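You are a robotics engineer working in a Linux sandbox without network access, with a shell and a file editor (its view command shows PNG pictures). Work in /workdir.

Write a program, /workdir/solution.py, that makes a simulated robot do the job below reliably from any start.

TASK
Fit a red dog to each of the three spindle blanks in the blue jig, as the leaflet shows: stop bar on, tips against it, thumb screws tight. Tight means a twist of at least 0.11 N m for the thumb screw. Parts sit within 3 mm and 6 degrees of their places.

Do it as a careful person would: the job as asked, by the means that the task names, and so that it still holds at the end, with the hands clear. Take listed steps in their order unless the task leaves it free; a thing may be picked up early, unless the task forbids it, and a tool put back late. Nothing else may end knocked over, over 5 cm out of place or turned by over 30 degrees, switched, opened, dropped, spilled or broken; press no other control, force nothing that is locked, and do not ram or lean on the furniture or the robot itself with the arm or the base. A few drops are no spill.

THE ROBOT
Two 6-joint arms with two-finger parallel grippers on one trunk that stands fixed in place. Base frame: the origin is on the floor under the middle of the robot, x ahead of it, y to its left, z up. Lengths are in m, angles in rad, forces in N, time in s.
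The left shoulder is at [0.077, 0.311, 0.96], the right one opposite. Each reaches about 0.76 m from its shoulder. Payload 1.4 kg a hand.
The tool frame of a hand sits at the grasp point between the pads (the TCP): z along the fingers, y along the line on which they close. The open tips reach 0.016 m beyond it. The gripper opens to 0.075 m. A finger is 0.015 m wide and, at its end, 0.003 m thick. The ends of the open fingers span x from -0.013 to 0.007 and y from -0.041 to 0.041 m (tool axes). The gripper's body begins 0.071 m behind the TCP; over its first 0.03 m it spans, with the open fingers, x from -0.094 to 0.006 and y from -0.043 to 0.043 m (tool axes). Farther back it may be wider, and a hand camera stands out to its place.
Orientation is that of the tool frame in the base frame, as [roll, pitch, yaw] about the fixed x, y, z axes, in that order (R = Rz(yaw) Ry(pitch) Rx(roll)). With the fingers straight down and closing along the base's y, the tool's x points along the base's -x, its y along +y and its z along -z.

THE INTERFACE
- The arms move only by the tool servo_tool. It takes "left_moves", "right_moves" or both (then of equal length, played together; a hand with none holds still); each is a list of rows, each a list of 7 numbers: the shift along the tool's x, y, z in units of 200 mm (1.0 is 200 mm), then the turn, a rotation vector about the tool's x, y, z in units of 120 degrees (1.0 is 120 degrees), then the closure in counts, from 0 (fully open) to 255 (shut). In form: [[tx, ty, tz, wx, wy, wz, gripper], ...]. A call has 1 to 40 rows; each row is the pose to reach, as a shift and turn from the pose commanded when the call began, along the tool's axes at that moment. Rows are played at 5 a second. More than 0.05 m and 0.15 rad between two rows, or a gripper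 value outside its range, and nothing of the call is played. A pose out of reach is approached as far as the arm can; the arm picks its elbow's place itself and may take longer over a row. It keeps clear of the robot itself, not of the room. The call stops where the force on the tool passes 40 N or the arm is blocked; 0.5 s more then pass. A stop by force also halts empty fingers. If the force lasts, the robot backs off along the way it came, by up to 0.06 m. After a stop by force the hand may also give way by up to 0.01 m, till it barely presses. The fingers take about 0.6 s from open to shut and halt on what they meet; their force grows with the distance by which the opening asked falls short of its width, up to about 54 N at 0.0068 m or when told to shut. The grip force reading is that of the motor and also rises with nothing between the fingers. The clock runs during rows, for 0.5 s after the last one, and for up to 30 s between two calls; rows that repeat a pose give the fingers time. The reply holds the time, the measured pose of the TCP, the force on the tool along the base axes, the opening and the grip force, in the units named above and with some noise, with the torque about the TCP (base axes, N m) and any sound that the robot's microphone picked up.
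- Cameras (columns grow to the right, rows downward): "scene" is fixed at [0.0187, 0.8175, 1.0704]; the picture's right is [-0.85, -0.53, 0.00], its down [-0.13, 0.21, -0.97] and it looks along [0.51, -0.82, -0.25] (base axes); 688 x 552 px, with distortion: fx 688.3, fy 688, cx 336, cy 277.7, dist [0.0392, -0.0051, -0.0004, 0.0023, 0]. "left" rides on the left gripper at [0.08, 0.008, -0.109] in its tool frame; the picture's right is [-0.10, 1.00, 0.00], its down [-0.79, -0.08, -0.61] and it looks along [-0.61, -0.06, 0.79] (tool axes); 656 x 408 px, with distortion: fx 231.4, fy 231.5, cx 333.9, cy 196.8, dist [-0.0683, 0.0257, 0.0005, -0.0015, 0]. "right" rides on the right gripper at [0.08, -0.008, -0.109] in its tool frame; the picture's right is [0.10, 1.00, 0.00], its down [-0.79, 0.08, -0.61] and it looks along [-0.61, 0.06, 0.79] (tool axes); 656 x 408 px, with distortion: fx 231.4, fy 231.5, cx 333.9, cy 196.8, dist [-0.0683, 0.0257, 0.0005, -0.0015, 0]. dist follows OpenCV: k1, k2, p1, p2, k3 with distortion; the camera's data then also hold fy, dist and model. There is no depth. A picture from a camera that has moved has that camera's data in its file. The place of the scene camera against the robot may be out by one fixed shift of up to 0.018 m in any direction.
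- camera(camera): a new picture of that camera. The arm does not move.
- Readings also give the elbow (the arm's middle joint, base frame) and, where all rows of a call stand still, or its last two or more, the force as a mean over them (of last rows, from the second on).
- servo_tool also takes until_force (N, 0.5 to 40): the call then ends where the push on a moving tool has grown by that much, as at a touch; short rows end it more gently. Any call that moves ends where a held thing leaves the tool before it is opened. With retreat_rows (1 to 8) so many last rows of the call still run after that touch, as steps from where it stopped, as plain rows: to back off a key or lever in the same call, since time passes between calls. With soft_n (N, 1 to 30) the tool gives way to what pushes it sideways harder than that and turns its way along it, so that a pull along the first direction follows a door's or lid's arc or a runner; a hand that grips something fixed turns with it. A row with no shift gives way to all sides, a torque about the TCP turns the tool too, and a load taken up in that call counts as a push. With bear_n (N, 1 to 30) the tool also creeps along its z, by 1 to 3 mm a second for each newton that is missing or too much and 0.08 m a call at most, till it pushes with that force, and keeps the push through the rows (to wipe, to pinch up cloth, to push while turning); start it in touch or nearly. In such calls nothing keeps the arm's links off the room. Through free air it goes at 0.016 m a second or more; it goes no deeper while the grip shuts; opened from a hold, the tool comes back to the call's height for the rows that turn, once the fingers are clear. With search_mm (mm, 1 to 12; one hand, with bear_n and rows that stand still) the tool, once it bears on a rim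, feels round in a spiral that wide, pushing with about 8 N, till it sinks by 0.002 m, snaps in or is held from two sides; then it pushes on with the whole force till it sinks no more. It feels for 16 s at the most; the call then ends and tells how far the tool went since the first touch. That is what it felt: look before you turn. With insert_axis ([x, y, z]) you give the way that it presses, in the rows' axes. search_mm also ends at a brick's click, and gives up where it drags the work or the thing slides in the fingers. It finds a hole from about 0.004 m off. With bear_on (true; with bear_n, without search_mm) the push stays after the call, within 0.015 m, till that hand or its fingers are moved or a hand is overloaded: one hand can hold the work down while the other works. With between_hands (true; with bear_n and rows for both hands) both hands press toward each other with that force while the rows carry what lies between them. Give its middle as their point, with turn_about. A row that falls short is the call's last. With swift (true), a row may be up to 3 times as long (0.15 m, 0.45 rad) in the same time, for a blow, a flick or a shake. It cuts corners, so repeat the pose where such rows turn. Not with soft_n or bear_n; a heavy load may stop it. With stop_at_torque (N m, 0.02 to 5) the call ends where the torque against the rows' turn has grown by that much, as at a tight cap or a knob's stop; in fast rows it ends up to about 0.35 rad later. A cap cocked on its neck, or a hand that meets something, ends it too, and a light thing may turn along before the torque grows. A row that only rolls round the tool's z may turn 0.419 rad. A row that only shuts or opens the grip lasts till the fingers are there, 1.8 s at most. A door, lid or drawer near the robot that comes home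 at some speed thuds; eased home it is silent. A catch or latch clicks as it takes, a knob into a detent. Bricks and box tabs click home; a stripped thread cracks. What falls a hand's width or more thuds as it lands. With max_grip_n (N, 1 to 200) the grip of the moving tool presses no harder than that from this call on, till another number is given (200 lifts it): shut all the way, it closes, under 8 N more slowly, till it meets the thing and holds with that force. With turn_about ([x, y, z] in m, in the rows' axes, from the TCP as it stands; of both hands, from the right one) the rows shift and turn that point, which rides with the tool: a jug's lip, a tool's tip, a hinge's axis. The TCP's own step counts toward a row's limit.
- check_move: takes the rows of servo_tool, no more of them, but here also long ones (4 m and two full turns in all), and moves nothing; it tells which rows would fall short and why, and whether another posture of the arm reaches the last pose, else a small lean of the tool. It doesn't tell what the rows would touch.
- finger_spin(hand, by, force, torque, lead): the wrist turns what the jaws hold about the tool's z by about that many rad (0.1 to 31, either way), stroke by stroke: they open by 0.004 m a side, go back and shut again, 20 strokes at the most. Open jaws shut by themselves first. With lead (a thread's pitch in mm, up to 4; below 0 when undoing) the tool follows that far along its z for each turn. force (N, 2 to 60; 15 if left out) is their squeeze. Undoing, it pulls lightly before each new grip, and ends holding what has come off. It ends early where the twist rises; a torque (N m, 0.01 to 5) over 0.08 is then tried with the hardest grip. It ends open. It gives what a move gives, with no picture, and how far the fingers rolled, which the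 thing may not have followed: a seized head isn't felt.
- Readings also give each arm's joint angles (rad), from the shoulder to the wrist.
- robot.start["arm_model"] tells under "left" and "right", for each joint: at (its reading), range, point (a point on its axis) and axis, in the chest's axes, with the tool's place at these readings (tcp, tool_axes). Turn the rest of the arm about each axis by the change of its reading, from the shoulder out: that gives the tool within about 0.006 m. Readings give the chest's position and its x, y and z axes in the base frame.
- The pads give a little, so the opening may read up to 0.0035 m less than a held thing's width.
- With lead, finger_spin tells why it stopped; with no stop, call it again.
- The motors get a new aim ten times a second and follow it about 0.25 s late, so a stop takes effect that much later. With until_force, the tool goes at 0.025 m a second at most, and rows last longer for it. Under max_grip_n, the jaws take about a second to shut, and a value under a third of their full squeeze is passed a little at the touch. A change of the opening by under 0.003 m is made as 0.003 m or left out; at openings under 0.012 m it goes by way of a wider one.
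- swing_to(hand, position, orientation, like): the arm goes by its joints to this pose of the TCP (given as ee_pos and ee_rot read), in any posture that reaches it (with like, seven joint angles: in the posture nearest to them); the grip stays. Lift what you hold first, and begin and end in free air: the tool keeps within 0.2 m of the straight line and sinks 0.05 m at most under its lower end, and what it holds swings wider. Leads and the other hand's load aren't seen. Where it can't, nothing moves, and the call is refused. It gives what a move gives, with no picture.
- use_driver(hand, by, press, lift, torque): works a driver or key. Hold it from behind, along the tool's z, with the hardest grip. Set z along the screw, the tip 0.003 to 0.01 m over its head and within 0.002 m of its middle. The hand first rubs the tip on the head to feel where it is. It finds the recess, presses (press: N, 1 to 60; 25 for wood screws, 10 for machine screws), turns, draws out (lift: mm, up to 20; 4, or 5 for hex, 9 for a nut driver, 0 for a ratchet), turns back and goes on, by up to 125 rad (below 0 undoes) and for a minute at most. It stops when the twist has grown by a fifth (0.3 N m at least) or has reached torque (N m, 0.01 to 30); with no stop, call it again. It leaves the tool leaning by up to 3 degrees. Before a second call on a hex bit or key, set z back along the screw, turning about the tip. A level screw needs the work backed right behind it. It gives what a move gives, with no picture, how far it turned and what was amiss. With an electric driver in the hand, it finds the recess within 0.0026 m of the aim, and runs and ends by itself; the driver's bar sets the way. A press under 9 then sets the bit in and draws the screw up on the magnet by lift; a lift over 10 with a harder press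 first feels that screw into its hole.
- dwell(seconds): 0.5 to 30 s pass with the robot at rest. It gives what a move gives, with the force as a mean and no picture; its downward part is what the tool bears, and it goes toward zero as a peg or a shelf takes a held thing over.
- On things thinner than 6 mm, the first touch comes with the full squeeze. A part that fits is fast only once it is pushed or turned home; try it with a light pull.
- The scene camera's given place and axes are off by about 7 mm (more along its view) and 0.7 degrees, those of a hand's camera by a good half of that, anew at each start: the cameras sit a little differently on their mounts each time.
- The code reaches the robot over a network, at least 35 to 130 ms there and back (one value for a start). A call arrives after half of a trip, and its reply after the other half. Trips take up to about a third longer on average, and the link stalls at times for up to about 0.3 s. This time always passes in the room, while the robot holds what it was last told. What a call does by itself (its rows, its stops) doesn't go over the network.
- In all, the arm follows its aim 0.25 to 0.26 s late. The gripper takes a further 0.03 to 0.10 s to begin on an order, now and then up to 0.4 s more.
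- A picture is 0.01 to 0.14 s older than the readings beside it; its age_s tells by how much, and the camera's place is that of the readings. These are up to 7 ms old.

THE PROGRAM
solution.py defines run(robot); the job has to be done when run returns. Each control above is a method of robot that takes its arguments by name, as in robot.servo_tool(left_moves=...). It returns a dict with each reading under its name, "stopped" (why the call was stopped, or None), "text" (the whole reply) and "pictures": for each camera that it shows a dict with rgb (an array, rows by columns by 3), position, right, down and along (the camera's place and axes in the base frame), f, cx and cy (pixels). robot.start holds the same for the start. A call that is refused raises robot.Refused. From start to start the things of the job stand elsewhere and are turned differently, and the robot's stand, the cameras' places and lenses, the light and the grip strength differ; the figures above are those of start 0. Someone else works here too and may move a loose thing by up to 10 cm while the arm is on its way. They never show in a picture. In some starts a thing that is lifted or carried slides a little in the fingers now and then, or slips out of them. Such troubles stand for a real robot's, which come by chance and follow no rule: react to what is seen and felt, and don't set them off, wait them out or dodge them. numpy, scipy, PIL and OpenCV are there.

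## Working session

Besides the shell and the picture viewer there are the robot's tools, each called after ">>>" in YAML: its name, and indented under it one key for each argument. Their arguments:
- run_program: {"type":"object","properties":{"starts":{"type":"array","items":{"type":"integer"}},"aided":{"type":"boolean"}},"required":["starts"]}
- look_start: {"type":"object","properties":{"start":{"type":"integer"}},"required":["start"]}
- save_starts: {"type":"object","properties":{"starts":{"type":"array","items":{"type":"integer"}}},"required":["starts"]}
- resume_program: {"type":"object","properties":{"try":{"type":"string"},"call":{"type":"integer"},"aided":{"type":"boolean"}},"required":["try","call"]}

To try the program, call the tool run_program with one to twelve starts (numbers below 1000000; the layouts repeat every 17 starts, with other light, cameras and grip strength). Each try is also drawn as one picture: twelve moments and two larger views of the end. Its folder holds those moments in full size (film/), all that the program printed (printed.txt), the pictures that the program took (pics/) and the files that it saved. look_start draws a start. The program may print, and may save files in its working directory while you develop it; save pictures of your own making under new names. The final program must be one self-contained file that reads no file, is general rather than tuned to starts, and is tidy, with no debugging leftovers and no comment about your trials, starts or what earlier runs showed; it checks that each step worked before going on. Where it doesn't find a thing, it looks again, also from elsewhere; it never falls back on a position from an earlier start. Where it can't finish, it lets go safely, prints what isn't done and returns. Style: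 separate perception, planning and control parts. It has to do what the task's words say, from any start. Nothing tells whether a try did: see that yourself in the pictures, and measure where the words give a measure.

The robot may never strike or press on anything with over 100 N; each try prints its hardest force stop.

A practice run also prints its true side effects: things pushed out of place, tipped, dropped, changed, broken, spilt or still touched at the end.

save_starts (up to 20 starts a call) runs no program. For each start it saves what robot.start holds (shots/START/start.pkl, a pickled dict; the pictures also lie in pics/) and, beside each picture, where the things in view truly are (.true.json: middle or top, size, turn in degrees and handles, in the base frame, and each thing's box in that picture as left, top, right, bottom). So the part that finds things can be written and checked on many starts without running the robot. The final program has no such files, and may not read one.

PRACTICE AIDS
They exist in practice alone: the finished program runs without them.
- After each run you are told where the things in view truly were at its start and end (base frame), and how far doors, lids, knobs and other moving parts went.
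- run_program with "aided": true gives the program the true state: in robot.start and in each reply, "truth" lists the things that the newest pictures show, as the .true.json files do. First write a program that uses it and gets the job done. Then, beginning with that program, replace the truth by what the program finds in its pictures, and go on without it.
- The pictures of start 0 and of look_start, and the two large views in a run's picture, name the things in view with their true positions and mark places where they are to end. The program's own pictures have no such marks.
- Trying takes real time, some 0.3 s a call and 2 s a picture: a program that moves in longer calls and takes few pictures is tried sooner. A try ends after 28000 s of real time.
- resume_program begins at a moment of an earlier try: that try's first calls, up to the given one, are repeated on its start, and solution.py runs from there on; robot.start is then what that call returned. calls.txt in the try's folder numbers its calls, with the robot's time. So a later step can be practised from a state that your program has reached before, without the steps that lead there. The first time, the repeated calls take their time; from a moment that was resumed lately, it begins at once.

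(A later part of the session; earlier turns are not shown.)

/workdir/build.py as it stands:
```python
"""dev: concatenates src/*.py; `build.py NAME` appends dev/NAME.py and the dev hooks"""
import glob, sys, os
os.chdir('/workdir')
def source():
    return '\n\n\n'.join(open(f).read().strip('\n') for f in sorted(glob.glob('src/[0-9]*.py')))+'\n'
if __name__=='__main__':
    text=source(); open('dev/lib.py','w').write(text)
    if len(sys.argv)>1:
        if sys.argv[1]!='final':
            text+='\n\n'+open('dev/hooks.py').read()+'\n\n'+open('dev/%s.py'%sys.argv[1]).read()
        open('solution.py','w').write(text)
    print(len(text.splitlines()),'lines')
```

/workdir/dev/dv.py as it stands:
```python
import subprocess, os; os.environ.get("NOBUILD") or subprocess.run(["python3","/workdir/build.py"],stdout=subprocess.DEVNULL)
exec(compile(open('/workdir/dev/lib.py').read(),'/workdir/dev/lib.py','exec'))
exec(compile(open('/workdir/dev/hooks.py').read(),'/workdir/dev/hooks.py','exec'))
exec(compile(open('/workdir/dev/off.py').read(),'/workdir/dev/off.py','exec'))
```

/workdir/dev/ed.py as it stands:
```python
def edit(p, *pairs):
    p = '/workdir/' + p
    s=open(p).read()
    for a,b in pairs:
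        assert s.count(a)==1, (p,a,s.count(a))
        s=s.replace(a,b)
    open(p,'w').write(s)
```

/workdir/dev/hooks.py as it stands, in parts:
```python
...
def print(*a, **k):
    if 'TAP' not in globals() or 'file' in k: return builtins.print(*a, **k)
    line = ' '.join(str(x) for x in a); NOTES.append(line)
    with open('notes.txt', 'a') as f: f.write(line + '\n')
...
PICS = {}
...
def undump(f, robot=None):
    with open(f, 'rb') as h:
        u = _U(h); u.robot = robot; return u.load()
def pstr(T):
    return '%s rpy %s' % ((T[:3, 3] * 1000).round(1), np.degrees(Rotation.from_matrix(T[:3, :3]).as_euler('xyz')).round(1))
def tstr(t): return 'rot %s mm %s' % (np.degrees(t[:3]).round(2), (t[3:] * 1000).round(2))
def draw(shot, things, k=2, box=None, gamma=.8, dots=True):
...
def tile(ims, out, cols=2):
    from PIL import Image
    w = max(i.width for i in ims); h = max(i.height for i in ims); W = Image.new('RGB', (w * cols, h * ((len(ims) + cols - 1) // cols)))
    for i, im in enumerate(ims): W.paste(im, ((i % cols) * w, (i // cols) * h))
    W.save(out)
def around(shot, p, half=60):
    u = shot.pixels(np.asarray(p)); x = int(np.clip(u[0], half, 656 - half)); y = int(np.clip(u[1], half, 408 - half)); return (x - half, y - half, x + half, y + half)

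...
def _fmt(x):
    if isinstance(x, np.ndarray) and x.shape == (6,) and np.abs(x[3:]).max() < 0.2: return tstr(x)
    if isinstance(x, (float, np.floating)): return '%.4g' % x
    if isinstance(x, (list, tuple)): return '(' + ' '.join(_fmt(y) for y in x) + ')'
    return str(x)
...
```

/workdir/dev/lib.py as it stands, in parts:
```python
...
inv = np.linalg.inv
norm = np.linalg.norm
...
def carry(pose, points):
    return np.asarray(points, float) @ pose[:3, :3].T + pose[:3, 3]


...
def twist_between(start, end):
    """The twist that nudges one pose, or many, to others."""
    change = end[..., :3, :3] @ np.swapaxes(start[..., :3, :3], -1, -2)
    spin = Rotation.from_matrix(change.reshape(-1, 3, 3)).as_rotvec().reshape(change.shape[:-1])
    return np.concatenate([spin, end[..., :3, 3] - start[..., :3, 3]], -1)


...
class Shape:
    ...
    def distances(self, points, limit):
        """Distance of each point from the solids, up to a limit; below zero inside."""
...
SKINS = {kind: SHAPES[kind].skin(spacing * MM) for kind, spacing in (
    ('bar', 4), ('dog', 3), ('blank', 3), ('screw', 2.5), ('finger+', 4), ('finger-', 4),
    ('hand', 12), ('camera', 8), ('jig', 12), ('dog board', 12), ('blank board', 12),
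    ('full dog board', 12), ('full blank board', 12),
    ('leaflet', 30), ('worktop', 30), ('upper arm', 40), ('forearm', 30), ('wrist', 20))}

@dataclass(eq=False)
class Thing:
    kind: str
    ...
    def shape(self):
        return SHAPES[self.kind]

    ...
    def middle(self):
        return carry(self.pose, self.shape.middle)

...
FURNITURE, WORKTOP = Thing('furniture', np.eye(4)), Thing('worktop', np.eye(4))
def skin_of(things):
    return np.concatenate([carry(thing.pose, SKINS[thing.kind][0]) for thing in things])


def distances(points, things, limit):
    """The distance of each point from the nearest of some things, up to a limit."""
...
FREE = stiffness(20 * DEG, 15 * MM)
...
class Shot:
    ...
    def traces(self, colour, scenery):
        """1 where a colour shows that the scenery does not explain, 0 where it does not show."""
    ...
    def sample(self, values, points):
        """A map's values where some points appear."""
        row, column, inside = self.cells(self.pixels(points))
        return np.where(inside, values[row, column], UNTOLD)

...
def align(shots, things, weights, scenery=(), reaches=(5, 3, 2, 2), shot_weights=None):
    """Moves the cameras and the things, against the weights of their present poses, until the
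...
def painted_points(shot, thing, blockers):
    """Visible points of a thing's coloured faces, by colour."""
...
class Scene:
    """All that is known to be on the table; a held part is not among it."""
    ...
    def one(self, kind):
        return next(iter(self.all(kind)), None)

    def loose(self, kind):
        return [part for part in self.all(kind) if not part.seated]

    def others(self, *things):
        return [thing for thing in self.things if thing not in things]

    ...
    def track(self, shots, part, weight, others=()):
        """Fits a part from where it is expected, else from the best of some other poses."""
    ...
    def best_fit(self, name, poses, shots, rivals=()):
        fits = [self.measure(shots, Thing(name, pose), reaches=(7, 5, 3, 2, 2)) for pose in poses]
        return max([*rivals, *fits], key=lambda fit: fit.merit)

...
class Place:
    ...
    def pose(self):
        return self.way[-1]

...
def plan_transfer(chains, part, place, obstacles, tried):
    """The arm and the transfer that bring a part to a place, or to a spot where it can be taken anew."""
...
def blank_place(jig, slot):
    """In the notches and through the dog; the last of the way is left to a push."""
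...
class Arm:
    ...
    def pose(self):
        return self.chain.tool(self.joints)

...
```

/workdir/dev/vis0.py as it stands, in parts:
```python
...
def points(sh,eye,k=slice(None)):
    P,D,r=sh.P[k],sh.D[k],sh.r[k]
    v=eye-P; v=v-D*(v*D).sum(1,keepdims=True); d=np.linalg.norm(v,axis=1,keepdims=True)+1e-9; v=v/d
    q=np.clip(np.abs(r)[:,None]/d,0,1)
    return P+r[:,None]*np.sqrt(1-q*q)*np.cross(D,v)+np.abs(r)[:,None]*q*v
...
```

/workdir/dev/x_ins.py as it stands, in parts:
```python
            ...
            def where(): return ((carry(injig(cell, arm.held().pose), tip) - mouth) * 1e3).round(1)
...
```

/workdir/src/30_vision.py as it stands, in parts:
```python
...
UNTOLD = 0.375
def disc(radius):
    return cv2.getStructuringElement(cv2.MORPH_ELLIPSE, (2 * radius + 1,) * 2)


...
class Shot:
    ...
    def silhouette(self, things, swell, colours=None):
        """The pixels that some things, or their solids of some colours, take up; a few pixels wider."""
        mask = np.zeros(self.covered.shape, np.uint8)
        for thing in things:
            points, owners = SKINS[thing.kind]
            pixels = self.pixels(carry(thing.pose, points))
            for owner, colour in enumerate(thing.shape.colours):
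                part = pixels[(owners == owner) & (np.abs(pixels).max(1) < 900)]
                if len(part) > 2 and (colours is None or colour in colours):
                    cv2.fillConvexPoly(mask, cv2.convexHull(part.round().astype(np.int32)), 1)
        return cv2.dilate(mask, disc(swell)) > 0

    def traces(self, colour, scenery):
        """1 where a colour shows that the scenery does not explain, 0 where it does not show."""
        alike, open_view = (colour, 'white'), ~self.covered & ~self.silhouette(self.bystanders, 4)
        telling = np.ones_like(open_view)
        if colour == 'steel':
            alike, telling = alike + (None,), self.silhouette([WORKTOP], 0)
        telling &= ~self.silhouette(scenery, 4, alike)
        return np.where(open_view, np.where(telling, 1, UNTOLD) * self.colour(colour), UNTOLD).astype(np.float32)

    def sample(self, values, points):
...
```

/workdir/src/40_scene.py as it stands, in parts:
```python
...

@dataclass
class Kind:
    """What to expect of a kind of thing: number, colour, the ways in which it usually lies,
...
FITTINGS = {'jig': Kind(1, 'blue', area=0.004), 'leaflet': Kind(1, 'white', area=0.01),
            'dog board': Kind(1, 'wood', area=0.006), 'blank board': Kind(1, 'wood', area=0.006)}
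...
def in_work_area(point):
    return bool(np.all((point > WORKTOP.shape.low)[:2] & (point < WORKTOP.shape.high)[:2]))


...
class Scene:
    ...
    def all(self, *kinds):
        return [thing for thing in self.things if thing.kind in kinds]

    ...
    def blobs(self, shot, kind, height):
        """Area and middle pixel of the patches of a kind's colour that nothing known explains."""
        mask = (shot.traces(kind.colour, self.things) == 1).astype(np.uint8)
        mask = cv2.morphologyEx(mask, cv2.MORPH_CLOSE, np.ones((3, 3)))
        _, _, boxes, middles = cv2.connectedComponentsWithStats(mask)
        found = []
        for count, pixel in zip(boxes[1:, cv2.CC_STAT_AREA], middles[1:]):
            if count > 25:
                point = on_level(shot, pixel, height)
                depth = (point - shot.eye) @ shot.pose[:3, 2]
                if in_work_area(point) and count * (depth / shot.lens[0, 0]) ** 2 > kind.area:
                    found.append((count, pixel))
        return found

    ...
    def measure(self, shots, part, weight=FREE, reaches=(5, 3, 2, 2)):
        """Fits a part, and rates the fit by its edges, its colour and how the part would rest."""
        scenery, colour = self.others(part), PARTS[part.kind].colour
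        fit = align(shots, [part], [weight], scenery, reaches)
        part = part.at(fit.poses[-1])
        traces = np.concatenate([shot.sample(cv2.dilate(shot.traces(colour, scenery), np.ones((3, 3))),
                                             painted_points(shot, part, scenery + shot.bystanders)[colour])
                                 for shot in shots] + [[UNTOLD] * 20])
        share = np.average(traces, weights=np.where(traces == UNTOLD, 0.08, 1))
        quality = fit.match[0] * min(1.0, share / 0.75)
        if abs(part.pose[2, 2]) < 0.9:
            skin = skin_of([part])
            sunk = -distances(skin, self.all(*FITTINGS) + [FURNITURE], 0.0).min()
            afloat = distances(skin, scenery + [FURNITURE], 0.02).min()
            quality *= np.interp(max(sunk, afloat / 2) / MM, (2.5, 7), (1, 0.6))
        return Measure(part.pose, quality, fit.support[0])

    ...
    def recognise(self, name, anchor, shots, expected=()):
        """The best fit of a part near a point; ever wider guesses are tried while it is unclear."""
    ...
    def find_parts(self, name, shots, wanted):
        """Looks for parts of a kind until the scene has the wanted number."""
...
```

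View /tmp/a.png

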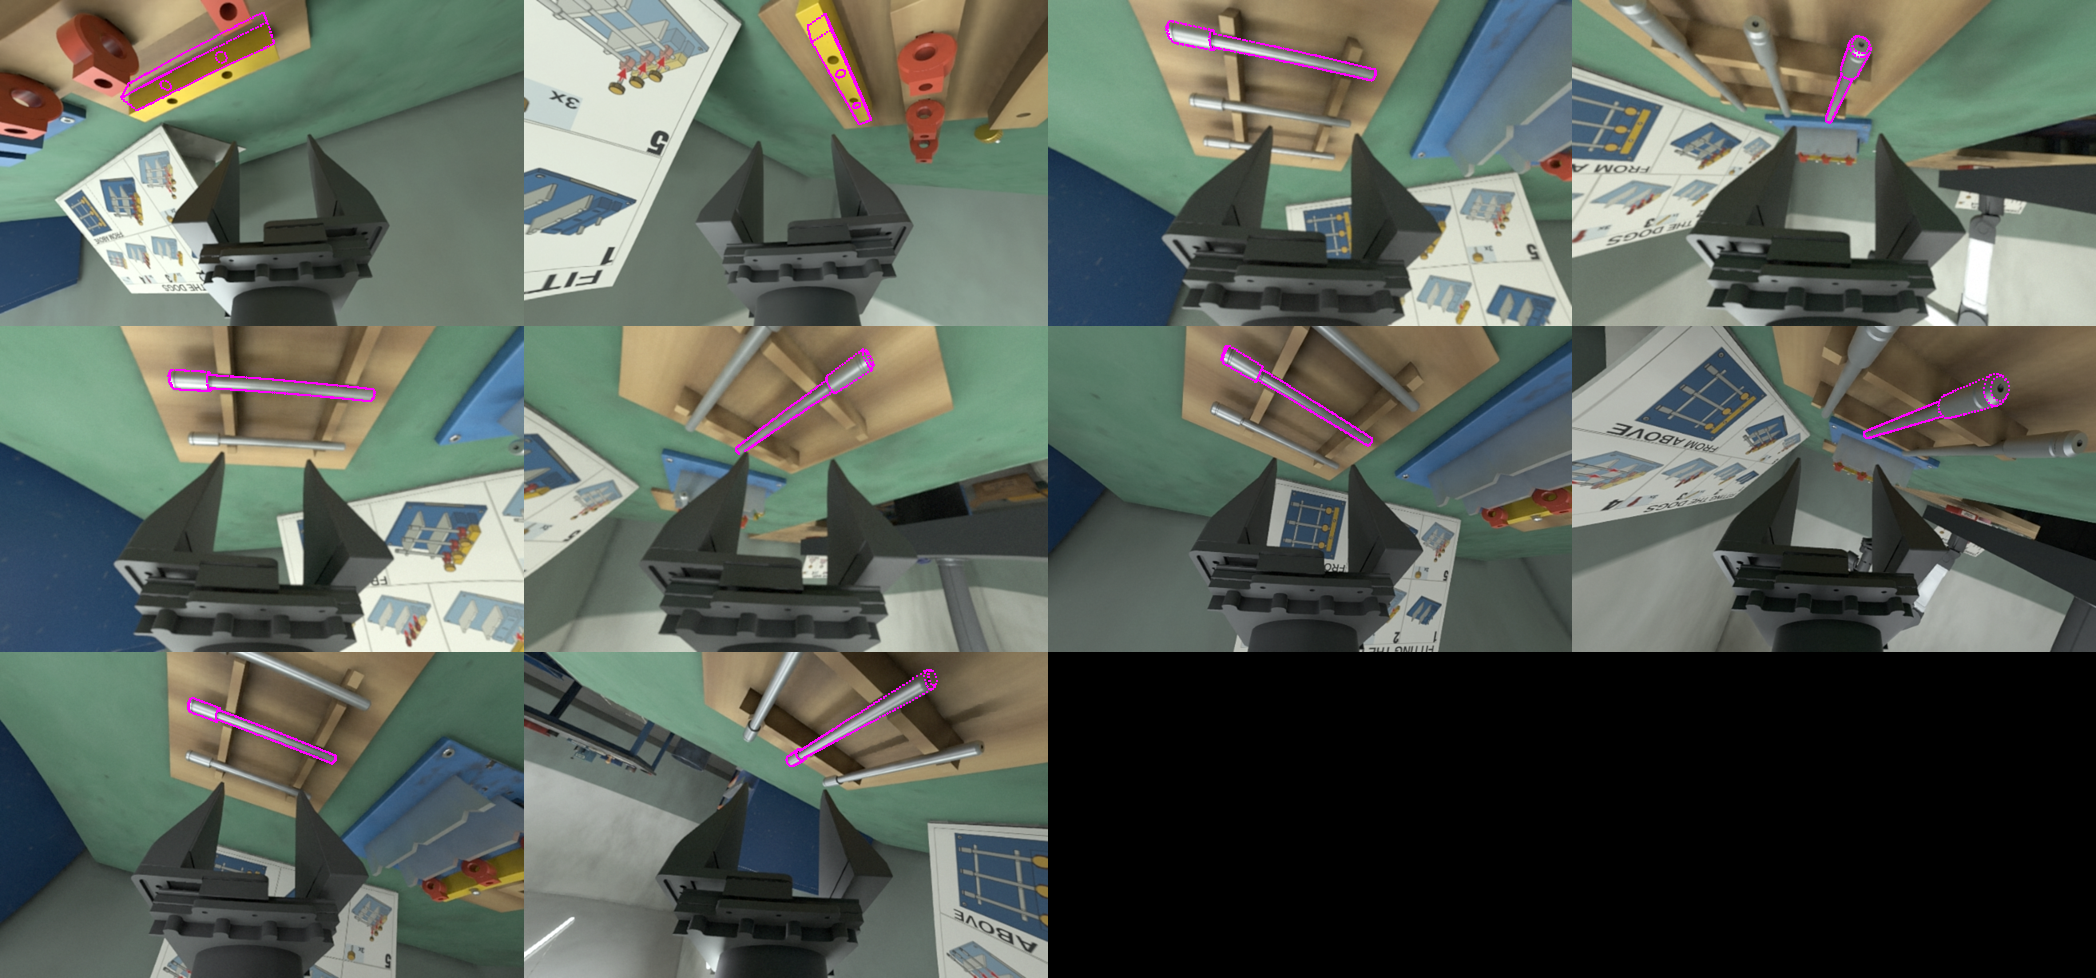

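```bash
cd /workdir; cat > /tmp/t3.py <<'E'
exec(open('/workdir/dev/dv.py').read())
import glob
from PIL import Image
Scene.note=lambda *a:None
ims=[]
for st,n in ((9,'349_15'),(9,'424_16')):
    sc,(name,poses,shots),kw=undump('/workdir/runs/034_start%d/adopt_%s.pkl'%(st,n))
    a=sc.best_fit(name,poses,shots)
    for s in shots:
        T=s.traces('steel',sc.things); ims.append(Image.fromarray((T*255).astype('uint8')).resize((400,250)))
        v=s.sample(cv2.dilate(T,np.ones((3,3))),painted_points(s,Thing(name,a.pose),sc.things)['steel']); print(np.unique(v,return_counts=True))
    print(align(shots,[Thing(name,a.pose)],[FREE],sc.things).match, distances(skin_of([Thing(name,a.pose)]),sc.things,.02).min())
tile(ims,'/tmp/a.png',4)
E
python3 /tmp/t3.py
```

```text
(array([0.  , 0.38, 1.  ], dtype=float32), array([ 84,  55, 211]))
(array([0.  , 0.38, 1.  ], dtype=float32), array([ 38, 265,  19]))
[0.73] 0.0001970337085208107
(array([0.  , 0.38, 1.  ], dtype=float32), array([106,  49, 189]))
(array([0.  , 0.38, 1.  ], dtype=float32), array([ 45, 110, 152]))
[0.66] 0.00017175619446084187
```

View /tmp/a.png

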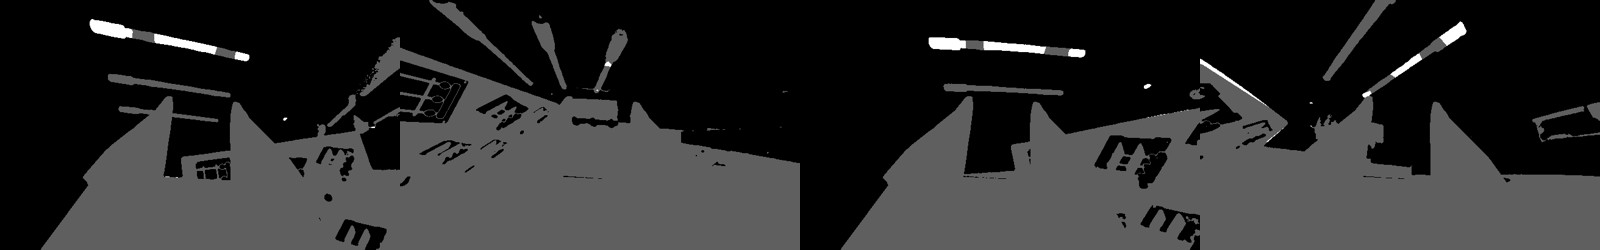

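```bash
cd /workdir; cat > /tmp/e1.py <<'E'
exec(open('/workdir/dev/ed.py').read())
edit('src/30_vision.py',
('''        alike, open_view = (colour, 'white'), ~self.covered & ~self.silhouette(self.bystanders, 4)
        telling = np.ones_like(open_view)
        if colour == 'steel':
            alike, telling = alike + (None,), self.silhouette([WORKTOP], 0)
        telling &= ~self.silhouette(scenery, 4, alike)
        return np.where(open_view, np.where(telling, 1, UNTOLD) * self.colour(colour), UNTOLD).astype(np.float32)
''','''        shown = self.colour(colour).astype(np.uint8)
        explained = self.silhouette(scenery, 4, [colour]) | self.silhouette(scenery, 12, ['white'])
        if colour == 'steel':
            shown = cv2.dilate(shown, disc(1))
            explained |= ~self.silhouette([WORKTOP], 0)
            explained |= self.silhouette([thing for thing in scenery if thing.kind == 'jig'], 4, [None])
        untold = self.covered | self.silhouette(self.bystanders, 4) | explained & (shown > 0)
        return np.where(untold, np.float32(UNTOLD), shown)
'''),
('''            points, owners = SKINS[thing.kind]
            pixels = self.pixels(carry(thing.pose, points))
            for owner, colour in enumerate(thing.shape.colours):
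                part = pixels[(owners == owner) & (np.abs(pixels).max(1) < 900)]
                if len(part) > 2 and (colours is None or colour in colours):
                    cv2.fillConvexPoly(mask, cv2.convexHull(part.round().astype(np.int32)), 1)
''','''            points, owners = SKINS[thing.kind]
            for owner, colour in enumerate(thing.shape.colours):
                if colours is None or colour in colours:
                    pixels = self.pixels(carry(thing.pose, points[owners == owner]))
                    pixels = pixels[np.abs(pixels).max(1) < 900].round().astype(np.int32)
                    if len(pixels) > 2:
                        cv2.fillConvexPoly(mask, cv2.convexHull(pixels), 1)
'''))
edit('src/40_scene.py',("if abs(part.pose[2, 2]) < 0.9:","if part.kind == 'bar' or abs(part.pose[2, 2]) < 0.9:"))
E
python3 /tmp/e1.py; cat > /tmp/t3.py <<'E'
exec(open('/workdir/dev/dv.py').read())
import glob
Scene.note=lambda s,*a:print('    ',*[_fmt(x) for x in a])
for st,n in ((9,'071_10'),(9,'349_15'),(9,'424_16'),(10,'231_14')):
    sc,(name,poses,shots),kw=undump('/workdir/runs/034_start%d/adopt_%s.pkl'%(st,n))
    a=sc.best_fit(name,poses,shots); b=sc.recognise(name,a.pose[:3,3],shots,[a.pose]); print(st,n,a.quality,b.quality)
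for n in (320,327,343,378,385,395,405,419,429,439,471,481):
    f=sorted(glob.glob('/workdir/runs/034_start8/adopt_%d_*.pkl'%n))[0]
    sc,(name,poses,shots),kw=undump(f)
    sc.things=[t for t in sc.things if not(t.kind=='blank' and not t.seated and (n>370 or t.middle[1]>-.25))]
    print(n,len(shots),len(sc.all('blank'))); t=time.time()
    sc.find_parts('blank',shots,4); print('   %.0fs'%(time.time()-t))
E
python3 /tmp/t3.py
```

```text
9 071_10 0.6223021582733813 0.6604222885069375
9 349_15 0.7417840375586855 0.7535211267605634
9 424_16 0.6606334841628959 0.6628959276018099
10 231_14 0.6761487964989059 0.6790393013100436
320 1 2
     adopt blank 0.8737 185 [ 536.5 -164.5  767.9] rpy [-177.9   72.    94. ]
   2s
327 2 2
     adopt blank 0.9113 406 [ 539.4 -166.5  775.5] rpy [178.5  64.7  87.3]
     adopt blank 0.6238 169 [ 421.6 -305.3  770.4] rpy [   5.6   89.7 -110.1]
   10s
343 2 2
     adopt blank 0.8615 231 [ 424.4 -299.9  770.5] rpy [ 17.   89.9 -98.3]
     adopt blank 0.8607 438 [ 538.1 -169.2  774.8] rpy [175.9  65.4  82.8]
   8s
378 2 1
     adopt blank 0.8873 391 [ 540.7 -167.3  771.9] rpy [176.8  69.6  80.8]
     adopt blank 0.7711 332 [ 499.7 -238.7  763. ] rpy [  -9.1   76.2 -111.8]
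   11s
385 2 1
     adopt blank 0.8905 411 [ 538.2 -168.7  775.1] rpy [179.7  65.1  87.4]
     adopt blank 0.8597 335 [ 501.4 -233.5  761.7] rpy [   1.9   75.2 -101.2]
     adopt blank 0.6719 383 [774.6 -29.2 748.3] rpy [-179.9   89.7   84. ]
   15s
395 2 1
     adopt blank 0.8874 364 [ 538.3 -169.   774.7] rpy [-178.1   65.1   89.7]
     adopt blank 0.6947 452 [ 500.9 -233.9  761.7] rpy [   0.2   75.4 -103. ]
     adopt blank 0.5283 159 [ 619.7 -129.4  804.2] rpy [ 1.6 87.7 45.6]
   13s
405 2 1
     adopt blank 0.8678 174 [ 539.3 -165.3  775.5] rpy [169.9  65.4  76. ]
     adopt blank 0.5724 304 [652.8 636.8 749.5] rpy [-12.7  89.9  19.1]
     adopt blank 0.3181 157 [675.   52.8 836.4] rpy [   8.6   85.4 -123.6]
   13s
419 2 1
     adopt blank 0.8926 270 [ 538.5 -169.4  774.3] rpy [-178.    64.9   90. ]
     adopt blank 0.7554 171 [ 502.9 -232.7  757.8] rpy [ -0.1  86.7 -95.8]
     adopt blank 0.6458 144 [ 413.7 -552.9  764.1] rpy [174.8  75.4  58.6]
   11s
429 2 1
     adopt blank 0.878 82 [890.2 542.4 746.6] rpy [   4.4   87.7 -109.2]
     adopt blank 0.5667 180 [838.7 511.3 748.7] rpy [ 94.   90.  112.7]
   6s
439 2 1
     adopt blank 0.7733 150 [ 501.8 -228.   762.3] rpy [   2.7   73.3 -101.1]
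     adopt blank 0.8776 98 [ 538.2 -153.7  782.2] rpy [-178.4   64.3   91.3]
     adopt blank 0.6666 158 [ 263.  -583.8  752.3] rpy [-179.1   87.8  164.2]
   9s
471 2 1
     adopt blank 0.6495 194 [852.  487.8 751.7] rpy [-175.4   88.3  163.4]
   3s
481 2 1
     adopt blank 0.8033 173 [ 499.1 -239.9  764.7] rpy [  2.2  87.2 -98. ]
     adopt blank 0.7396 96 [ 532.1 -178.9  776.2] rpy [-0.8 64.7 93.6]
   7s
```

```bash
cd /workdir; cat > /tmp/t3.py <<'E'
exec(open('/workdir/dev/dv.py').read())
import glob
from PIL import Image
Scene.note=lambda s,*a:None
ims=[]
for n in (385,405,419,429,439,471):
    f=sorted(glob.glob('/workdir/runs/034_start8/adopt_%d_*.pkl'%n))[0]
    sc,(name,poses,shots),kw=undump(f)
    sc.things=[t for t in sc.things if not(t.kind=='blank' and not t.seated)]
    sc.find_parts('blank',shots,4)
    for b in sc.loose('blank'):
        if norm(b.middle-[.52,-.2,.77])>.08:
            for s in shots:
                v=s.sample(cv2.dilate(s.traces('steel',sc.others(b)),np.ones((3,3))),painted_points(s,b,sc.others(b))['steel']); print(n,b.middle,'%.2f'%norm(b.middle-s.eye),[(v==k).sum() for k in (0,UNTOLD,1)])
                if (v==1).sum()>20: ims.append(draw(s,[b],2,around(s,b.middle,80)))
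tile(ims,'/tmp/a.png',5)
E
python3 /tmp/t3.py
```

```text
385 [ 0.77 -0.03  0.75] 0.35 [np.int64(7), np.int64(259), np.int64(79)]
385 [ 0.77 -0.03  0.75] 0.38 [np.int64(0), np.int64(326), np.int64(0)]
419 [ 0.41 -0.55  0.76] 0.44 [np.int64(0), np.int64(360), np.int64(0)]
419 [ 0.41 -0.55  0.76] 0.55 [np.int64(0), np.int64(257), np.int64(116)]
429 [0.89 0.54 0.75] 0.85 [np.int64(0), np.int64(0), np.int64(290)]
429 [0.89 0.54 0.75] 0.70 [np.int64(0), np.int64(317), np.int64(0)]
439 [ 0.26 -0.58  0.75] 0.56 [np.int64(0), np.int64(333), np.int64(0)]
439 [ 0.26 -0.58  0.75] 0.68 [np.int64(38), np.int64(211), np.int64(138)]
471 [0.85 0.49 0.75] 0.81 [np.int64(6), np.int64(42), np.int64(312)]
471 [0.85 0.49 0.75] 0.63 [np.int64(0), np.int64(377), np.int64(0)]
```

View /tmp/a.png

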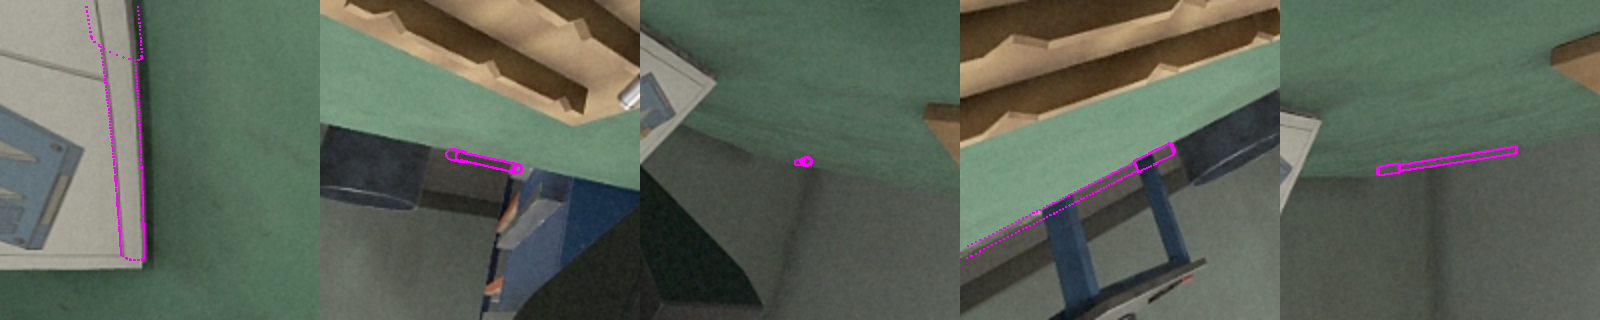

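```bash
cd /workdir; cat > /tmp/e1.py <<'E'
exec(open('/workdir/dev/ed.py').read())
edit('src/30_vision.py',
("explained |= ~self.silhouette([WORKTOP], 0)","explained |= cv2.erode(self.silhouette([WORKTOP], 0).astype(np.uint8), disc(8)) == 0"))
edit('src/40_scene.py',("UNTOLD, 0.08, 1)","UNTOLD, 0.25, 1)"),("[[UNTOLD] * 20]","[[UNTOLD] * 10]"),
("if in_work_area(point) and count * (depth / shot.lens[0, 0]) ** 2 > kind.area:",
 "near = kind in FITTINGS.values() or norm(point - shot.eye) < 0.48\n                if near and in_work_area(point) and count * (depth / shot.lens[0, 0]) ** 2 > kind.area:"),
('''@dataclass
class Kind:''','''@dataclass(eq=False)
class Kind:'''))
E
python3 /tmp/e1.py; cat > /tmp/t3.py <<'E'
exec(open('/workdir/dev/dv.py').read())
import glob
Scene.note=lambda s,*a:print('    ',*[_fmt(x) for x in a])
for n in (378,385,395,405,419,429,439,471,481):
    f=sorted(glob.glob('/workdir/runs/034_start8/adopt_%d_*.pkl'%n))[0]
    sc,(name,poses,shots),kw=undump(f)
    sc.things=[t for t in sc.things if not(t.kind=='blank' and not t.seated and (n>370 or t.middle[1]>-.25))]
    print(n,len(shots),len(sc.all('blank'))); t=time.time()
    sc.find_parts('blank',shots,4); print('   %.0fs'%(time.time()-t))
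E
python3 /tmp/t3.py; ls /tmp/pt*.pkl /tmp/*.py | tr '\n' ' '
```

```text
378 2 1
     adopt blank 0.8873 391 [ 540.7 -167.3  771.9] rpy [176.8  69.6  80.8]
     adopt blank 0.7711 332 [ 499.7 -238.7  763. ] rpy [  -9.1   76.2 -111.8]
   11s
385 2 1
     adopt blank 0.8905 411 [ 538.2 -168.7  775.1] rpy [179.7  65.1  87.4]
     adopt blank 0.8597 335 [ 501.4 -233.5  761.7] rpy [   1.9   75.2 -101.2]
     adopt blank 0.5337 383 [774.6 -29.2 748.3] rpy [-179.9   89.7   84. ]
   14s
395 2 1
     adopt blank 0.8874 364 [ 538.3 -169.1  774.6] rpy [179.1  65.3  86.5]
     adopt blank 0.6991 452 [ 500.9 -233.9  761.7] rpy [  -0.3   75.3 -103.6]
   10s
405 2 1
     adopt blank 0.8586 174 [ 539.3 -165.3  775.5] rpy [169.9  65.4  76. ]
   2s
419 2 1
     adopt blank 0.8889 270 [ 538.5 -169.4  774.3] rpy [-178.6   64.9   89.4]
     adopt blank 0.7554 171 [ 502.9 -232.7  757.8] rpy [ -0.1  86.7 -95.8]
   8s
429 2 1
   0s
439 2 1
     adopt blank 0.7733 150 [ 501.8 -228.   762.3] rpy [   2.7   73.3 -101.1]
     adopt blank 0.908 87 [ 538.1 -164.7  776.9] rpy [-176.8   63.6   94.4]
   6s
471 2 1
   0s
481 2 1
     adopt blank 0.8033 173 [ 499.1 -239.9  764.7] rpy [  2.2  87.2 -98. ]
     adopt blank 0.6352 95 [ 537.1 -179.8  770.6] rpy [-178.6   65.7   88.7]
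   7s
/tmp/60_old.py /tmp/70_old.py /tmp/a.py /tmp/d1.py /tmp/d2.py /tmp/d3.py /tmp/d4.py /tmp/d5.py /tmp/e.py /tmp/e1.py /tmp/e2.py /tmp/e3.py /tmp/mt.py /tmp/pt0.pkl /tmp/pt1.pkl /tmp/pt10.pkl /tmp/pt12.pkl /tmp/pt14.pkl /tmp/pt15.pkl /tmp/pt16.pkl /tmp/pt2.pkl /tmp/pt4.pkl /tmp/pt5.pkl /tmp/pt7.pkl /tmp/pt8.pkl /tmp/t1.py /tmp/t2.py /tmp/t3.py /tmp/v1.py /tmp/v2.py /tmp/v3.py /tmp/v4.py /tmp/v5.py /tmp/v6.py 
```

```bash
cd /workdir; cat > /tmp/t3.py <<'E'
exec(open('/workdir/dev/dv.py').read())
import glob
Scene.note=lambda s,*a:None
job=undump('/workdir/runs/034_start8/ck_385_setback.pkl')
f=sorted(glob.glob('/workdir/runs/034_start8/adopt_385_*.pkl'))[0]
sc,(name,poses,shots),kw=undump(f)
sc.things=[t for t in sc.things if not(t.kind=='blank' and not t.seated)]
sc.find_parts('blank',shots,3)
for b in sc.loose('blank'):
    t=time.time(); place=blank_place(sc.one('jig'),0.)
    k,tr=plan_transfer([a.calibration.chain for a in job.arms],b,place,sc.others(b)+[FURNITURE],[])
    print(k,tr.cost,tr.place is place,pstr(tr.grip),pstr(tr.tool),time.time()-t)
E
python3 /tmp/t3.py; for s in 4; do grep -v "^#[0-9]* \(locate\|track\|stroke\|depth\)" runs/034_start$s/notes.txt | sed -n '/near_blank/,$p' | cut -c1-170 | head -75; done
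```

```text
1 0.44158689133614576 True [ 4.7  0.  -8.2] rpy [180. -72. 180.] [ 538.4 -163.2  782.8] rpy [-179.8   42.9  -92.3] 5.467357397079468
1 1.1214090096084155 True [ 11.1   0.  -12.5] rpy [180. -78. 180.] [ 504.7 -218.9  769.3] rpy [-179.5   -2.8 -103.1] 16.36219835281372
checkpoint 386 near_blank clock 686.4 cpu 156
#394 adopt screw 0.7819 353 [433.2 154.9 751.5] rpy [175.7  85.8 -29.3]
#394 plan right 4.303 True [9.4 0.  6. ] rpy [180. -48. 180.] (1.04 1.29 0.78 0.78 2.34 1.43)
#412 approach rot [ 0.09 -0.19 -0.16] mm [ 0.85 -0.78  1.49]
#413 gap 0.0204 0.0218 rot [ 0.05 -0.23 -0.16] mm [ 0.95 -0.99  1.4 ]
#415 hold ((0.98 54) (0.99 73) (0.87 55) (0.98 54)) rot [ 0.32 12.23 -0.2 ] mm [-2.41 -0.08  4.65]
#415 aside
#427 adopt screw 0.5149 369 [335.9 -79.6 749.8] rpy [179.7  85.6 -45. ]
#427 plan right 1.137 True [-6.6  0.   6.2] rpy [180.  54. 180.] (1.08 0.89 1.83 0.66 2.2 -1.21)
#444 approach rot [-0.07  0.17  0.6 ] mm [-1.67  3.2   8.71]
#445 gap 0.0207 0.0218 rot [-0.11  0.13  0.6 ] mm [-1.57  3.1   8.71]
#447 hold ((0.85 132) (0.89 134) (0.91 132) (0.94 124)) rot [-0.31 -5.08  0.44] mm [-2.   -0.33  0.65]
#447 aside
#459 adopt screw 0.7323 381 [335.  -81.7 752.3] rpy [  0.   69.7 135. ]
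#459 plan right 0.8792 True [-6.2  0.   3.3] rpy [180.  66. 180.] (0.83 0.63 1.99 0.55 1.62 -1.52)
#476 approach rot [-0.26 -0.24  0.16] mm [-0.5   0.59  2.42]
#477 gap 0.0204 0.0218 rot [-0.23 -0.28  0.16] mm [-0.58  1.17  2.61]
#479 hold ((0.79 132) (0.69 126) (0.5 121) (0.83 134)) rot [ 0.62  3.91 -1.66] mm [ 0.53 -0.32 -0.95]
#479 aside
#491 adopt screw 0.7937 378 [332.8 -79.2 752. ] rpy [ -3.8  89.1 128.3]
#491 plan right 2.055 True [7.5 0.  5.2] rpy [180. -48. 180.] (0.91 0.7 1.9 0.71 2.26 1.8)
#500 approach rot [-0.    0.03 -0.25] mm [ 0.07 -0.44 -0.48]
#501 gap 0.0207 0.0218 rot [-0.1  -0.04 -0.24] mm [-0.   -0.34 -0.46]
#503 hold ((0.78 55) (1 74) (1 76) (1 41)) rot [-0.45 20.3  -0.38] mm [0.04 0.14 4.53]
#503 aside
   [#504 servo_tool: stopped in row 4 (right hand): the held thing left the tool; the commanded pose is now the measured one]
far thumb screw: the right arm was stopped
checkpoint 505 setback clock 895.2 cpu 205
#509 search screw [ 0.33 -0.07]
#516 adopt screw 0.8423 317 [325.5 -94.2 752.1] rpy [ -0.7  69.5 150. ]
#523 adopt screw 0.7905 367 [326.  -93.6 752.3] rpy [ -0.1  69.5 150. ]
#523 plan right 1.256 True [-3.8  0.   5.9] rpy [180.  36. 180.] (1.06 0.65 2.23 0.23 2.11 -1.61)
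#540 approach rot [-0.5  -0.33  0.16] mm [-1.03  0.09  1.72]
#541 gap 0.0207 0.0218 rot [-0.27 -0.5   0.06] mm [-0.26  0.18  1.67]
#543 hold ((0.96 102) (0.96 100) (0.95 102) (0.7 129)) rot [ 0.67 -0.27 -0.48] mm [ 0.39 -0.34 -0.45]
   [#544 servo_tool: stopped in row 4 (right hand): the held thing left the tool; the commanded pose is now the measured one]
far thumb screw: the right arm was stopped
checkpoint 545 setback clock 948.9 cpu 213
#549 search screw [ 0.36 -0.07]
#556 adopt screw 0.8357 140 [391.3 104.5 751.9] rpy [ -7.1  89.2 -11.7]
#556 adopt screw 0.8119 202 [320.5 -54.3 745.7] rpy [2.4 1.7 0. ]
#563 adopt screw 0.808 349 [320.1 -54.7 747. ] rpy [179.3   0.1 180. ]
#563 plan right 2.37 False [  7.2   0.  -30.1] rpy [  0. -54.   0.] (0.43 0.53 2.28 0.05 0.65 -1.2)
#572 approach rot [-0.04 -0.    0.09] mm [ 0.67  0.54 -0.2 ]
#573 gap 0.0044 0.005 rot [0.01 0.07 0.07] mm [ 0.57  0.36 -0.09]
#575 hold ((0.78 153) (0.66 163) (0.81 157) (0.58 158)) rot [ 0.07 -0.36 -0.1 ] mm [ 0.58 -0.13 -0.56]
#575 aside
   [#576 servo_tool: stopped in row 4 (right hand): the held thing left the tool; the commanded pose is now the measured one]
far thumb screw: the right arm was stopped
checkpoint 577 setback clock 1013.6 cpu 232
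#581 search screw [ 0.35 -0.11]
#588 adopt screw 0.8239 318 [305.1 -77.7 751.4] rpy [-13.7  89.8  -1.6]
#596 adopt screw 0.7233 365 [391.  104.7 752. ] rpy [-3.3 88.8 -7.8]
#596 plan left 2.938 True [-7.8  0.   4.7] rpy [180.  66. 180.] (0.41 1.24 0.93 1.34 1.34 0.26)
#613 approach rot [ 0.25 -0.11  0.21] mm [2.38 2.12 5.83]
#614 gap 0.0207 0.0218 rot [ 0.12 -0.26  0.25] mm [3.25 1.81 6.23]
   [#615 servo_tool: stopped in row 5 (left hand): the held thing left the tool; the commanded pose is now the measured one]
far thumb screw: the left arm was stopped
checkpoint 616 setback clock 1080.7 cpu 241
#620 search screw [0.4  0.11]
#627 adopt screw 0.7729 361 [383.3 102.9 753. ] rpy [ 8.  73.1  0.7]
#635 adopt screw 0.6224 381 [304.5 -77.5 752. ] rpy [-172.    89.6 -159.7]
#635 plan right 1.135 True [-6.2  0.   3.3] rpy [180.  66. 180.] (0.61 1.05 1.34 1.17 1.4 0.36)
#652 approach rot [-0.27  0.64  0.16] mm [-2.44 -0.22  1.74]
#653 gap 0.0207 0.0218 rot [-0.27  0.64  0.16] mm [-2.64 -0.22  1.74]
#655 hold ((0.75 131) (0.67 127) (0.6 131) (0.5 127)) rot [-0.3   0.52  0.68] mm [0.42 0.18 0.24]
#664 tip miss [ 2.84 -2.68 -6.  ] [-0.92 -0.4   0.  ] (0.65 0.89 1.53 -0.09 2.58 0.76)
#670 confirm screw True rot [-0.18 -1.13 -0.  ] mm [ 0.04 -0.32 -0.19]
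checkpoint 814 far_thumb_screw clock 1451.2 cpu 264
#822 adopt screw 0.7688 385 [383.3 102.4 753.1] rpy [ 7.1 72.3  0.4]
#822 plan left 0.6163 True [-5.8  0.   3.9] rpy [180.  60. 180.] (0.49 1.04 1.25 1.08 1.52 0.37)
#831 approach rot [-0.09 -0.13 -0.13] mm [ 0.23 -1.27  0.22]
#832 gap 0.0207 0.0218 rot [-0.07 -0.01 -0.24] mm [ 0.13 -1.27  0.22]
#834 hold ((0.83 131) (0.84 126) (0.84 136) (0.84 124)) rot [-0.33 -2.96  0.51] mm [-1.21  0.51  1.13]
#845 tip miss [1.66 2.16 0.75] [-0.78  0.62  0.  ] (0.54 0.81 1.63 -0.31 1.04 -0.34)
```

```bash
cd /workdir; python3 - <<'E'
import numpy as np
np.set_printoptions(precision=1,suppress=True,linewidth=200)
for st,a,b in ((4,428,446),(4,597,615),(4,460,478),(4,636,654),(4,395,413)):
    M=np.loadtxt('runs/034_start%d/moves.txt'%st); print(st)
    for r in M[(M[:,0]>=a)&(M[:,0]<=b)][[0,1,2,3,-2,-1]]:
        print(int(r[0]),int(r[1]),r[2],np.array2string(r[5:11],precision=2),'err',r[11:17]*1e3,'step',r[17:23]*1e3,r[29:32]*1e3)
E
sed -n '436,440p' runs/034_start4/calls.txt | cut -c1-400
```

```text
4
428 1 0.035 [ 1.08  0.8   1.83  0.74  2.2  -1.22] err [ 7.8  4.   4.7 -2.4 -3.3  4.1] step [   0.  450.    0. -450.    0.    0.] [-3.1  0.3 -2.4]
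431 1 0.006 [ 1.09  0.86  1.83  0.68  2.22 -1.21] err [ 4.3  4.4 -3.5 -1.  -6.9  1.8] step [ -5.6  51.   -6.7 -49.3  20.5  -1. ] [-1.5  1.8 -1.9]
433 1 0.006 [ 1.09  0.91  1.82  0.66  2.23 -1.19] err [  3.1 -24.    3.3  20.2 -13.2  -7.7] step [ -3.4  49.4 -14.2 -25.3  18.   16.9] [-1.8  1.5  6.5]
435 1 0.006 [ 1.09  0.91  1.82  0.66  2.23 -1.19] err [  4.6 -22.8   0.9  21.8  -9.    0.5] step [ -8.5  27.1  -2.5 -24.9  13.2   5.4] [-1.7  1.9  7. ]
443 1 0.006 [ 1.09  0.91  1.82  0.66  2.23 -1.19] err [  6.5 -19.9  -3.2  25.9  -2.1   0.7] step [ -8.9  23.1   2.6 -29.7   2.7  -0.1] [-1.3  2.4  7.6]
446 1 0.006 [ 1.1   0.79  1.82  0.78  2.23 -1.2 ] err [-1.6  2.1  5.4  1.9 -2.  -0.3] step [  0.9 -98.3   4.5  94.4  -0.2   1.1] [-1.  -2.7 -1.4]
4
597 0 0.035 [0.4  1.18 0.93 1.4  1.35 0.26] err [ 0.8 15.  -9.2  0.7 -0.9 -1.3] step [  0. 200.   0. -34.   0.   0.] [-0.4 -0.2 -4.2]
600 0 0.006 [0.41 1.22 0.92 1.38 1.35 0.25] err [-4.9  6.9 -7.8  5.5 -2.3 -2.7] step [  6.5  21.7  12.9 -24.5   4.6  -1.2] [ 0.6  1.5 -0.8]
602 0 0.006 [0.41 1.24 0.94 1.34 1.35 0.26] err [ -4.3   0.7 -19.3  25.3   2.2  -3.4] step [  8.    9.   20.9 -41.8  -0.6   9.2] [1.1 1.8 5. ]
604 0 0.006 [0.41 1.24 0.94 1.34 1.35 0.26] err [ -3.2  -4.  -12.   18.4   4.9   2.6] step [  6.8   0.7  20.3 -28.3  -4.2   4. ] [1.2 1.5 4.9]
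610 0 0.006 [0.41 1.24 0.94 1.34 1.35 0.26] err [-3.  -7.4 -4.5  9.1  3.3  1.7] step [  4.2   6.7  10.4 -14.9  -6.5  -3.2] [1.5 1.  4.2]
612 0 0.006 [0.41 1.24 0.94 1.34 1.35 0.26] err [ -2.5  -4.  -11.7  15.2   4.6   1.7] step [  4.8   9.2   5.2 -11.8  -4.8  -2.7] [1.6 1.  4.5]
4
460 1 0.035 [ 0.83  0.55  1.96  0.65  1.62 -1.53] err [ 5.8 -5.8 10.1  1.7  0.6 -0.4] step [   0.  120.    0. -120.    0.    0.] [-3.5 -1.  -0. ]
463 1 0.006 [ 0.82  0.58  1.99  0.57  1.61 -1.54] err [ 3.6  3.6  1.3 -2.1  1.3  3.6] step [-14.8  41.8  19.1 -78.2 -14.7 -18.4] [-1.3  0.2 -1.4]
465 1 0.006 [ 0.83  0.63  1.99  0.54  1.61 -1.52] err [ 0.2 -7.6  3.5  2.3 -0.6  0.7] step [  1.4  42.7  -4.8 -32.1  -3.6  18.3] [-0.4 -0.2  1.9]
467 1 0.006 [ 0.83  0.63  1.99  0.54  1.61 -1.52] err [ 1.7 -5.3  1.3  4.4  1.2  3.1] step [-0.   7.9 -3.4 -2.9 -1.5 -2.3] [-0.6 -0.2  1.6]
475 1 0.006 [ 0.83  0.63  1.99  0.54  1.61 -1.52] err [ 3.  -4.6 -1.2  7.2  3.9  1.3] step [ -6.5   6.    3.  -10.7  -6.   -3.7] [-0.4  0.1  1.9]
478 1 0.006 [ 0.83  0.54  1.96  0.66  1.61 -1.52] err [-2.9  1.6  1.   0.8 -0.9  0.1] step [  0.6 -89.5 -29.1 118.6  -0.    0.6] [-0.  -1.3 -0.8]
4
636 1 0.035 [0.61 0.99 1.33 1.24 1.4  0.36] err [ 3.4 -0.9  2.9 -8.1 -3.5  5.5] step [   0.  120.    0. -120.    0.    0.] [-0.4  2.  -0.9]
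639 1 0.006 [0.61 1.02 1.34 1.2  1.41 0.35] err [ 0.6 -0.4  5.6 -4.4 -1.2  3.7] step [  1.1  36.   10.9 -37.3   8.1 -15.3] [-1.  -0.  -0.9]
641 1 0.006 [0.61 1.06 1.33 1.19 1.4  0.35] err [ 1.  -3.7  7.5  3.6 -1.1 -1. ] step [ -2.4  37.7 -21.4  -8.6  -2.4  -2.7] [-2.3 -1.1  1. ]
643 1 0.006 [0.61 1.06 1.33 1.19 1.4  0.35] err [ 2.  -3.1  6.2  4.7  0.  -0.3] step [-2.4  4.4 -6.4 -4.6  0.4  1.5] [-2.4 -0.9  1. ]
651 1 0.006 [0.61 1.06 1.33 1.19 1.4  0.35] err [ 0.2  3.5 -3.8 13.4  0.  -2.9] step [-3.9  1.3 -1.5 -9.8  2.  -0.1] [-1.7 -1.3  1. ]
654 1 0.006 [0.61 0.99 1.31 1.28 1.4  0.35] err [-0.6  6.2 -3.4 -1.2 -0.9  0.5] step [ -0.8 -72.8 -12.6  85.5   0.4  -0.8] [ 0.3  0.2 -1.7]
4
395 0 0.035 [-0.52  0.05  1.71  1.39  1.58 -0.52] err [ 1.9 -6.1 -4.2 11.1  3.  -1. ] step [0. 0. 0. 0. 0. 0.] [-1.7 -0.9  2.7]
396 1 0.035 [1.04 1.2  0.84 0.81 2.34 1.43] err [ -1.4 -20.6  29.2 -20.1  -6.7  -2.3] step [  0.  60.   0. -60.   0.   0.] [-0.3  0.   3. ]
399 1 0.006 [1.05 1.25 0.8  0.8  2.35 1.44] err [-4.1 -9.3 14.  -2.5 -8.3 -4.8] step [  5.5  69.4 -66.7   9.6  10.2  15.3] [ 0.  -2.2  0.3]
401 1 0.006 [1.05 1.29 0.78 0.78 2.37 1.44] err [ -2.1 -12.1  20.9 -16.4  -3.2  -0. ] step [ 11.   46.9 -35.9 -14.5  26.9   7.6] [ 0.6 -0.3  1.1]
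409 1 0.006 [1.05 1.29 0.78 0.78 2.37 1.44] err [-0.1 -3.4 -2.7 10.   1.   6.6] step [ 1.7  4.8 -3.7  1.1 -0.7 -5.6] [-0.1 -0.5  2.2]
411 1 0.006 [1.05 1.29 0.78 0.78 2.37 1.44] err [ 1.  -4.1  5.6 -2.4  3.   3. ] step [ 1.2  6.6 -8.5  2.9 -2.1 -5.7] [-0.2  0.   1. ]
436 778.9 s servo_tool
437 780.0 s servo_tool
438 781.0 s servo_tool
439 782.2 s servo_tool
440 783.1 s servo_tool
```

```bash
cd /workdir; ls runs/034_start4/tr_*.pkl | tr '\n' ' ' | sed 's/runs.034_start4.//g' | cut -c1-700; cat > /tmp/t3.py <<'E'
exec(open('/workdir/dev/dv.py').read())
import glob
from PIL import Image
Scene.note=lambda s,*a:print('    ',*[_fmt(x) for x in a])
ims=[]
for n in (430,432,599,601):
    f=min(glob.glob('/workdir/runs/034_start4/tr_*.pkl'),key=lambda f:abs(int(f[-7:-4])-n))
    sc,shots,part,a,k=undump(f); s=shots[0]; p0=part.pose.copy(); e0=s.pose.copy()
    sc.track(shots,part,*a,**k); print(f,pstr(p0),pstr(part.pose),tstr(twist_between(e0,s.pose)), np.sqrt(np.diag(inv(s.weight)))*[57,57,57,1e3,1e3,1e3])
    ims.append(draw(s,[part],4,around(s,part.middle,55)))
    if n in (432,601):
        fs=PICS[s.pic[0]]; im=Image.open(fs[s.pic[1]+1]).crop(around(s,part.middle,55)).resize((440,440),Image.BICUBIC); ims.append(im)
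tile(ims,'/tmp/a.png',3)
E
python3 /tmp/t3.py
```

```text
tr_074.pkl tr_076.pkl tr_098.pkl tr_1011.pkl tr_1013.pkl tr_102.pkl tr_1027.pkl tr_1031.pkl tr_1037.pkl tr_1041.pkl tr_1043.pkl tr_1050.pkl tr_1056.pkl tr_1062.pkl tr_1068.pkl tr_1074.pkl tr_108.pkl tr_1080.pkl tr_1086.pkl tr_1092.pkl tr_1098.pkl tr_1104.pkl tr_1110.pkl tr_1116.pkl tr_1122.pkl tr_1128.pkl tr_1134.pkl tr_1140.pkl tr_1146.pkl tr_1156.pkl tr_119.pkl tr_121.pkl tr_139.pkl tr_143.pkl tr_147.pkl tr_151.pkl tr_157.pkl tr_168.pkl tr_170.pkl tr_192.pkl tr_196.pkl tr_202.pkl tr_213.pkl tr_215.pkl tr_227.pkl tr_231.pkl tr_237.pkl tr_248.pkl tr_250.pkl tr_262.pkl tr_269.pkl tr_293.pkl tr_295.pkl tr_317.pkl tr_324.pkl tr_348.pkl tr_350.pkl tr_366.pkl tr_373.pkl tr_398.pkl tr_400.pkl tr_4
     track screw ((0.84 202) (0.85 202)) rot [-0.1  -0.08  0.27] mm [ 0.62  0.47 -0.5 ]
/workdir/runs/034_start4/tr_430.pkl [335.4 -79.6 750.3] rpy [179.   87.2 -45.2] [336.  -79.1 749.8] rpy [178.8  87.1 -45.2] rot [-0.    0.05  0.02] mm [ 0.09 -0.03  0.15] [0.15 0.26 0.14 0.78 0.61 0.55]
     track screw ((0.84 198) (0.87 198)) rot [-0.19 -0.24 -0.69] mm [ 0.44  0.03 -1.19]
/workdir/runs/034_start4/tr_432.pkl [336.  -79.1 749.8] rpy [178.8  87.1 -45.2] [336.4 -79.1 748.6] rpy [179.6  86.8 -45.1] rot [0.   0.19 0.03] mm [ 0.36 -0.09  0.54] [0.17 0.34 0.15 0.93 0.65 0.76]
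     track screw ((0.69 197) (0.62 196)) rot [ 0.03  0.27 -0.53] mm [-0.3   0.18  0.09]
/workdir/runs/034_start4/tr_599.pkl [391.  104.7 752. ] rpy [-3.2 88.8 -7.7] [390.7 104.9 752.1] rpy [-3.4 89.1 -8.5] rot [-0. -0. -0.] mm [ 0.01 -0.01 -0.02] [0.04 0.07 0.06 0.34 0.26 0.28]
     track screw ((0.63 197) (0.64 200)) rot [-0.05 -0.47  0.26] mm [-0.04  0.06  0.16]
/workdir/runs/034_start4/tr_601.pkl [390.7 104.9 752.1] rpy [-3.4 89.1 -8.5] [390.6 104.9 752.2] rpy [-2.5 88.6 -7.2] rot [-0.  0. -0.] mm [ 0.01 -0.   -0.01] [0.04 0.09 0.07 0.38 0.25 0.28]
```

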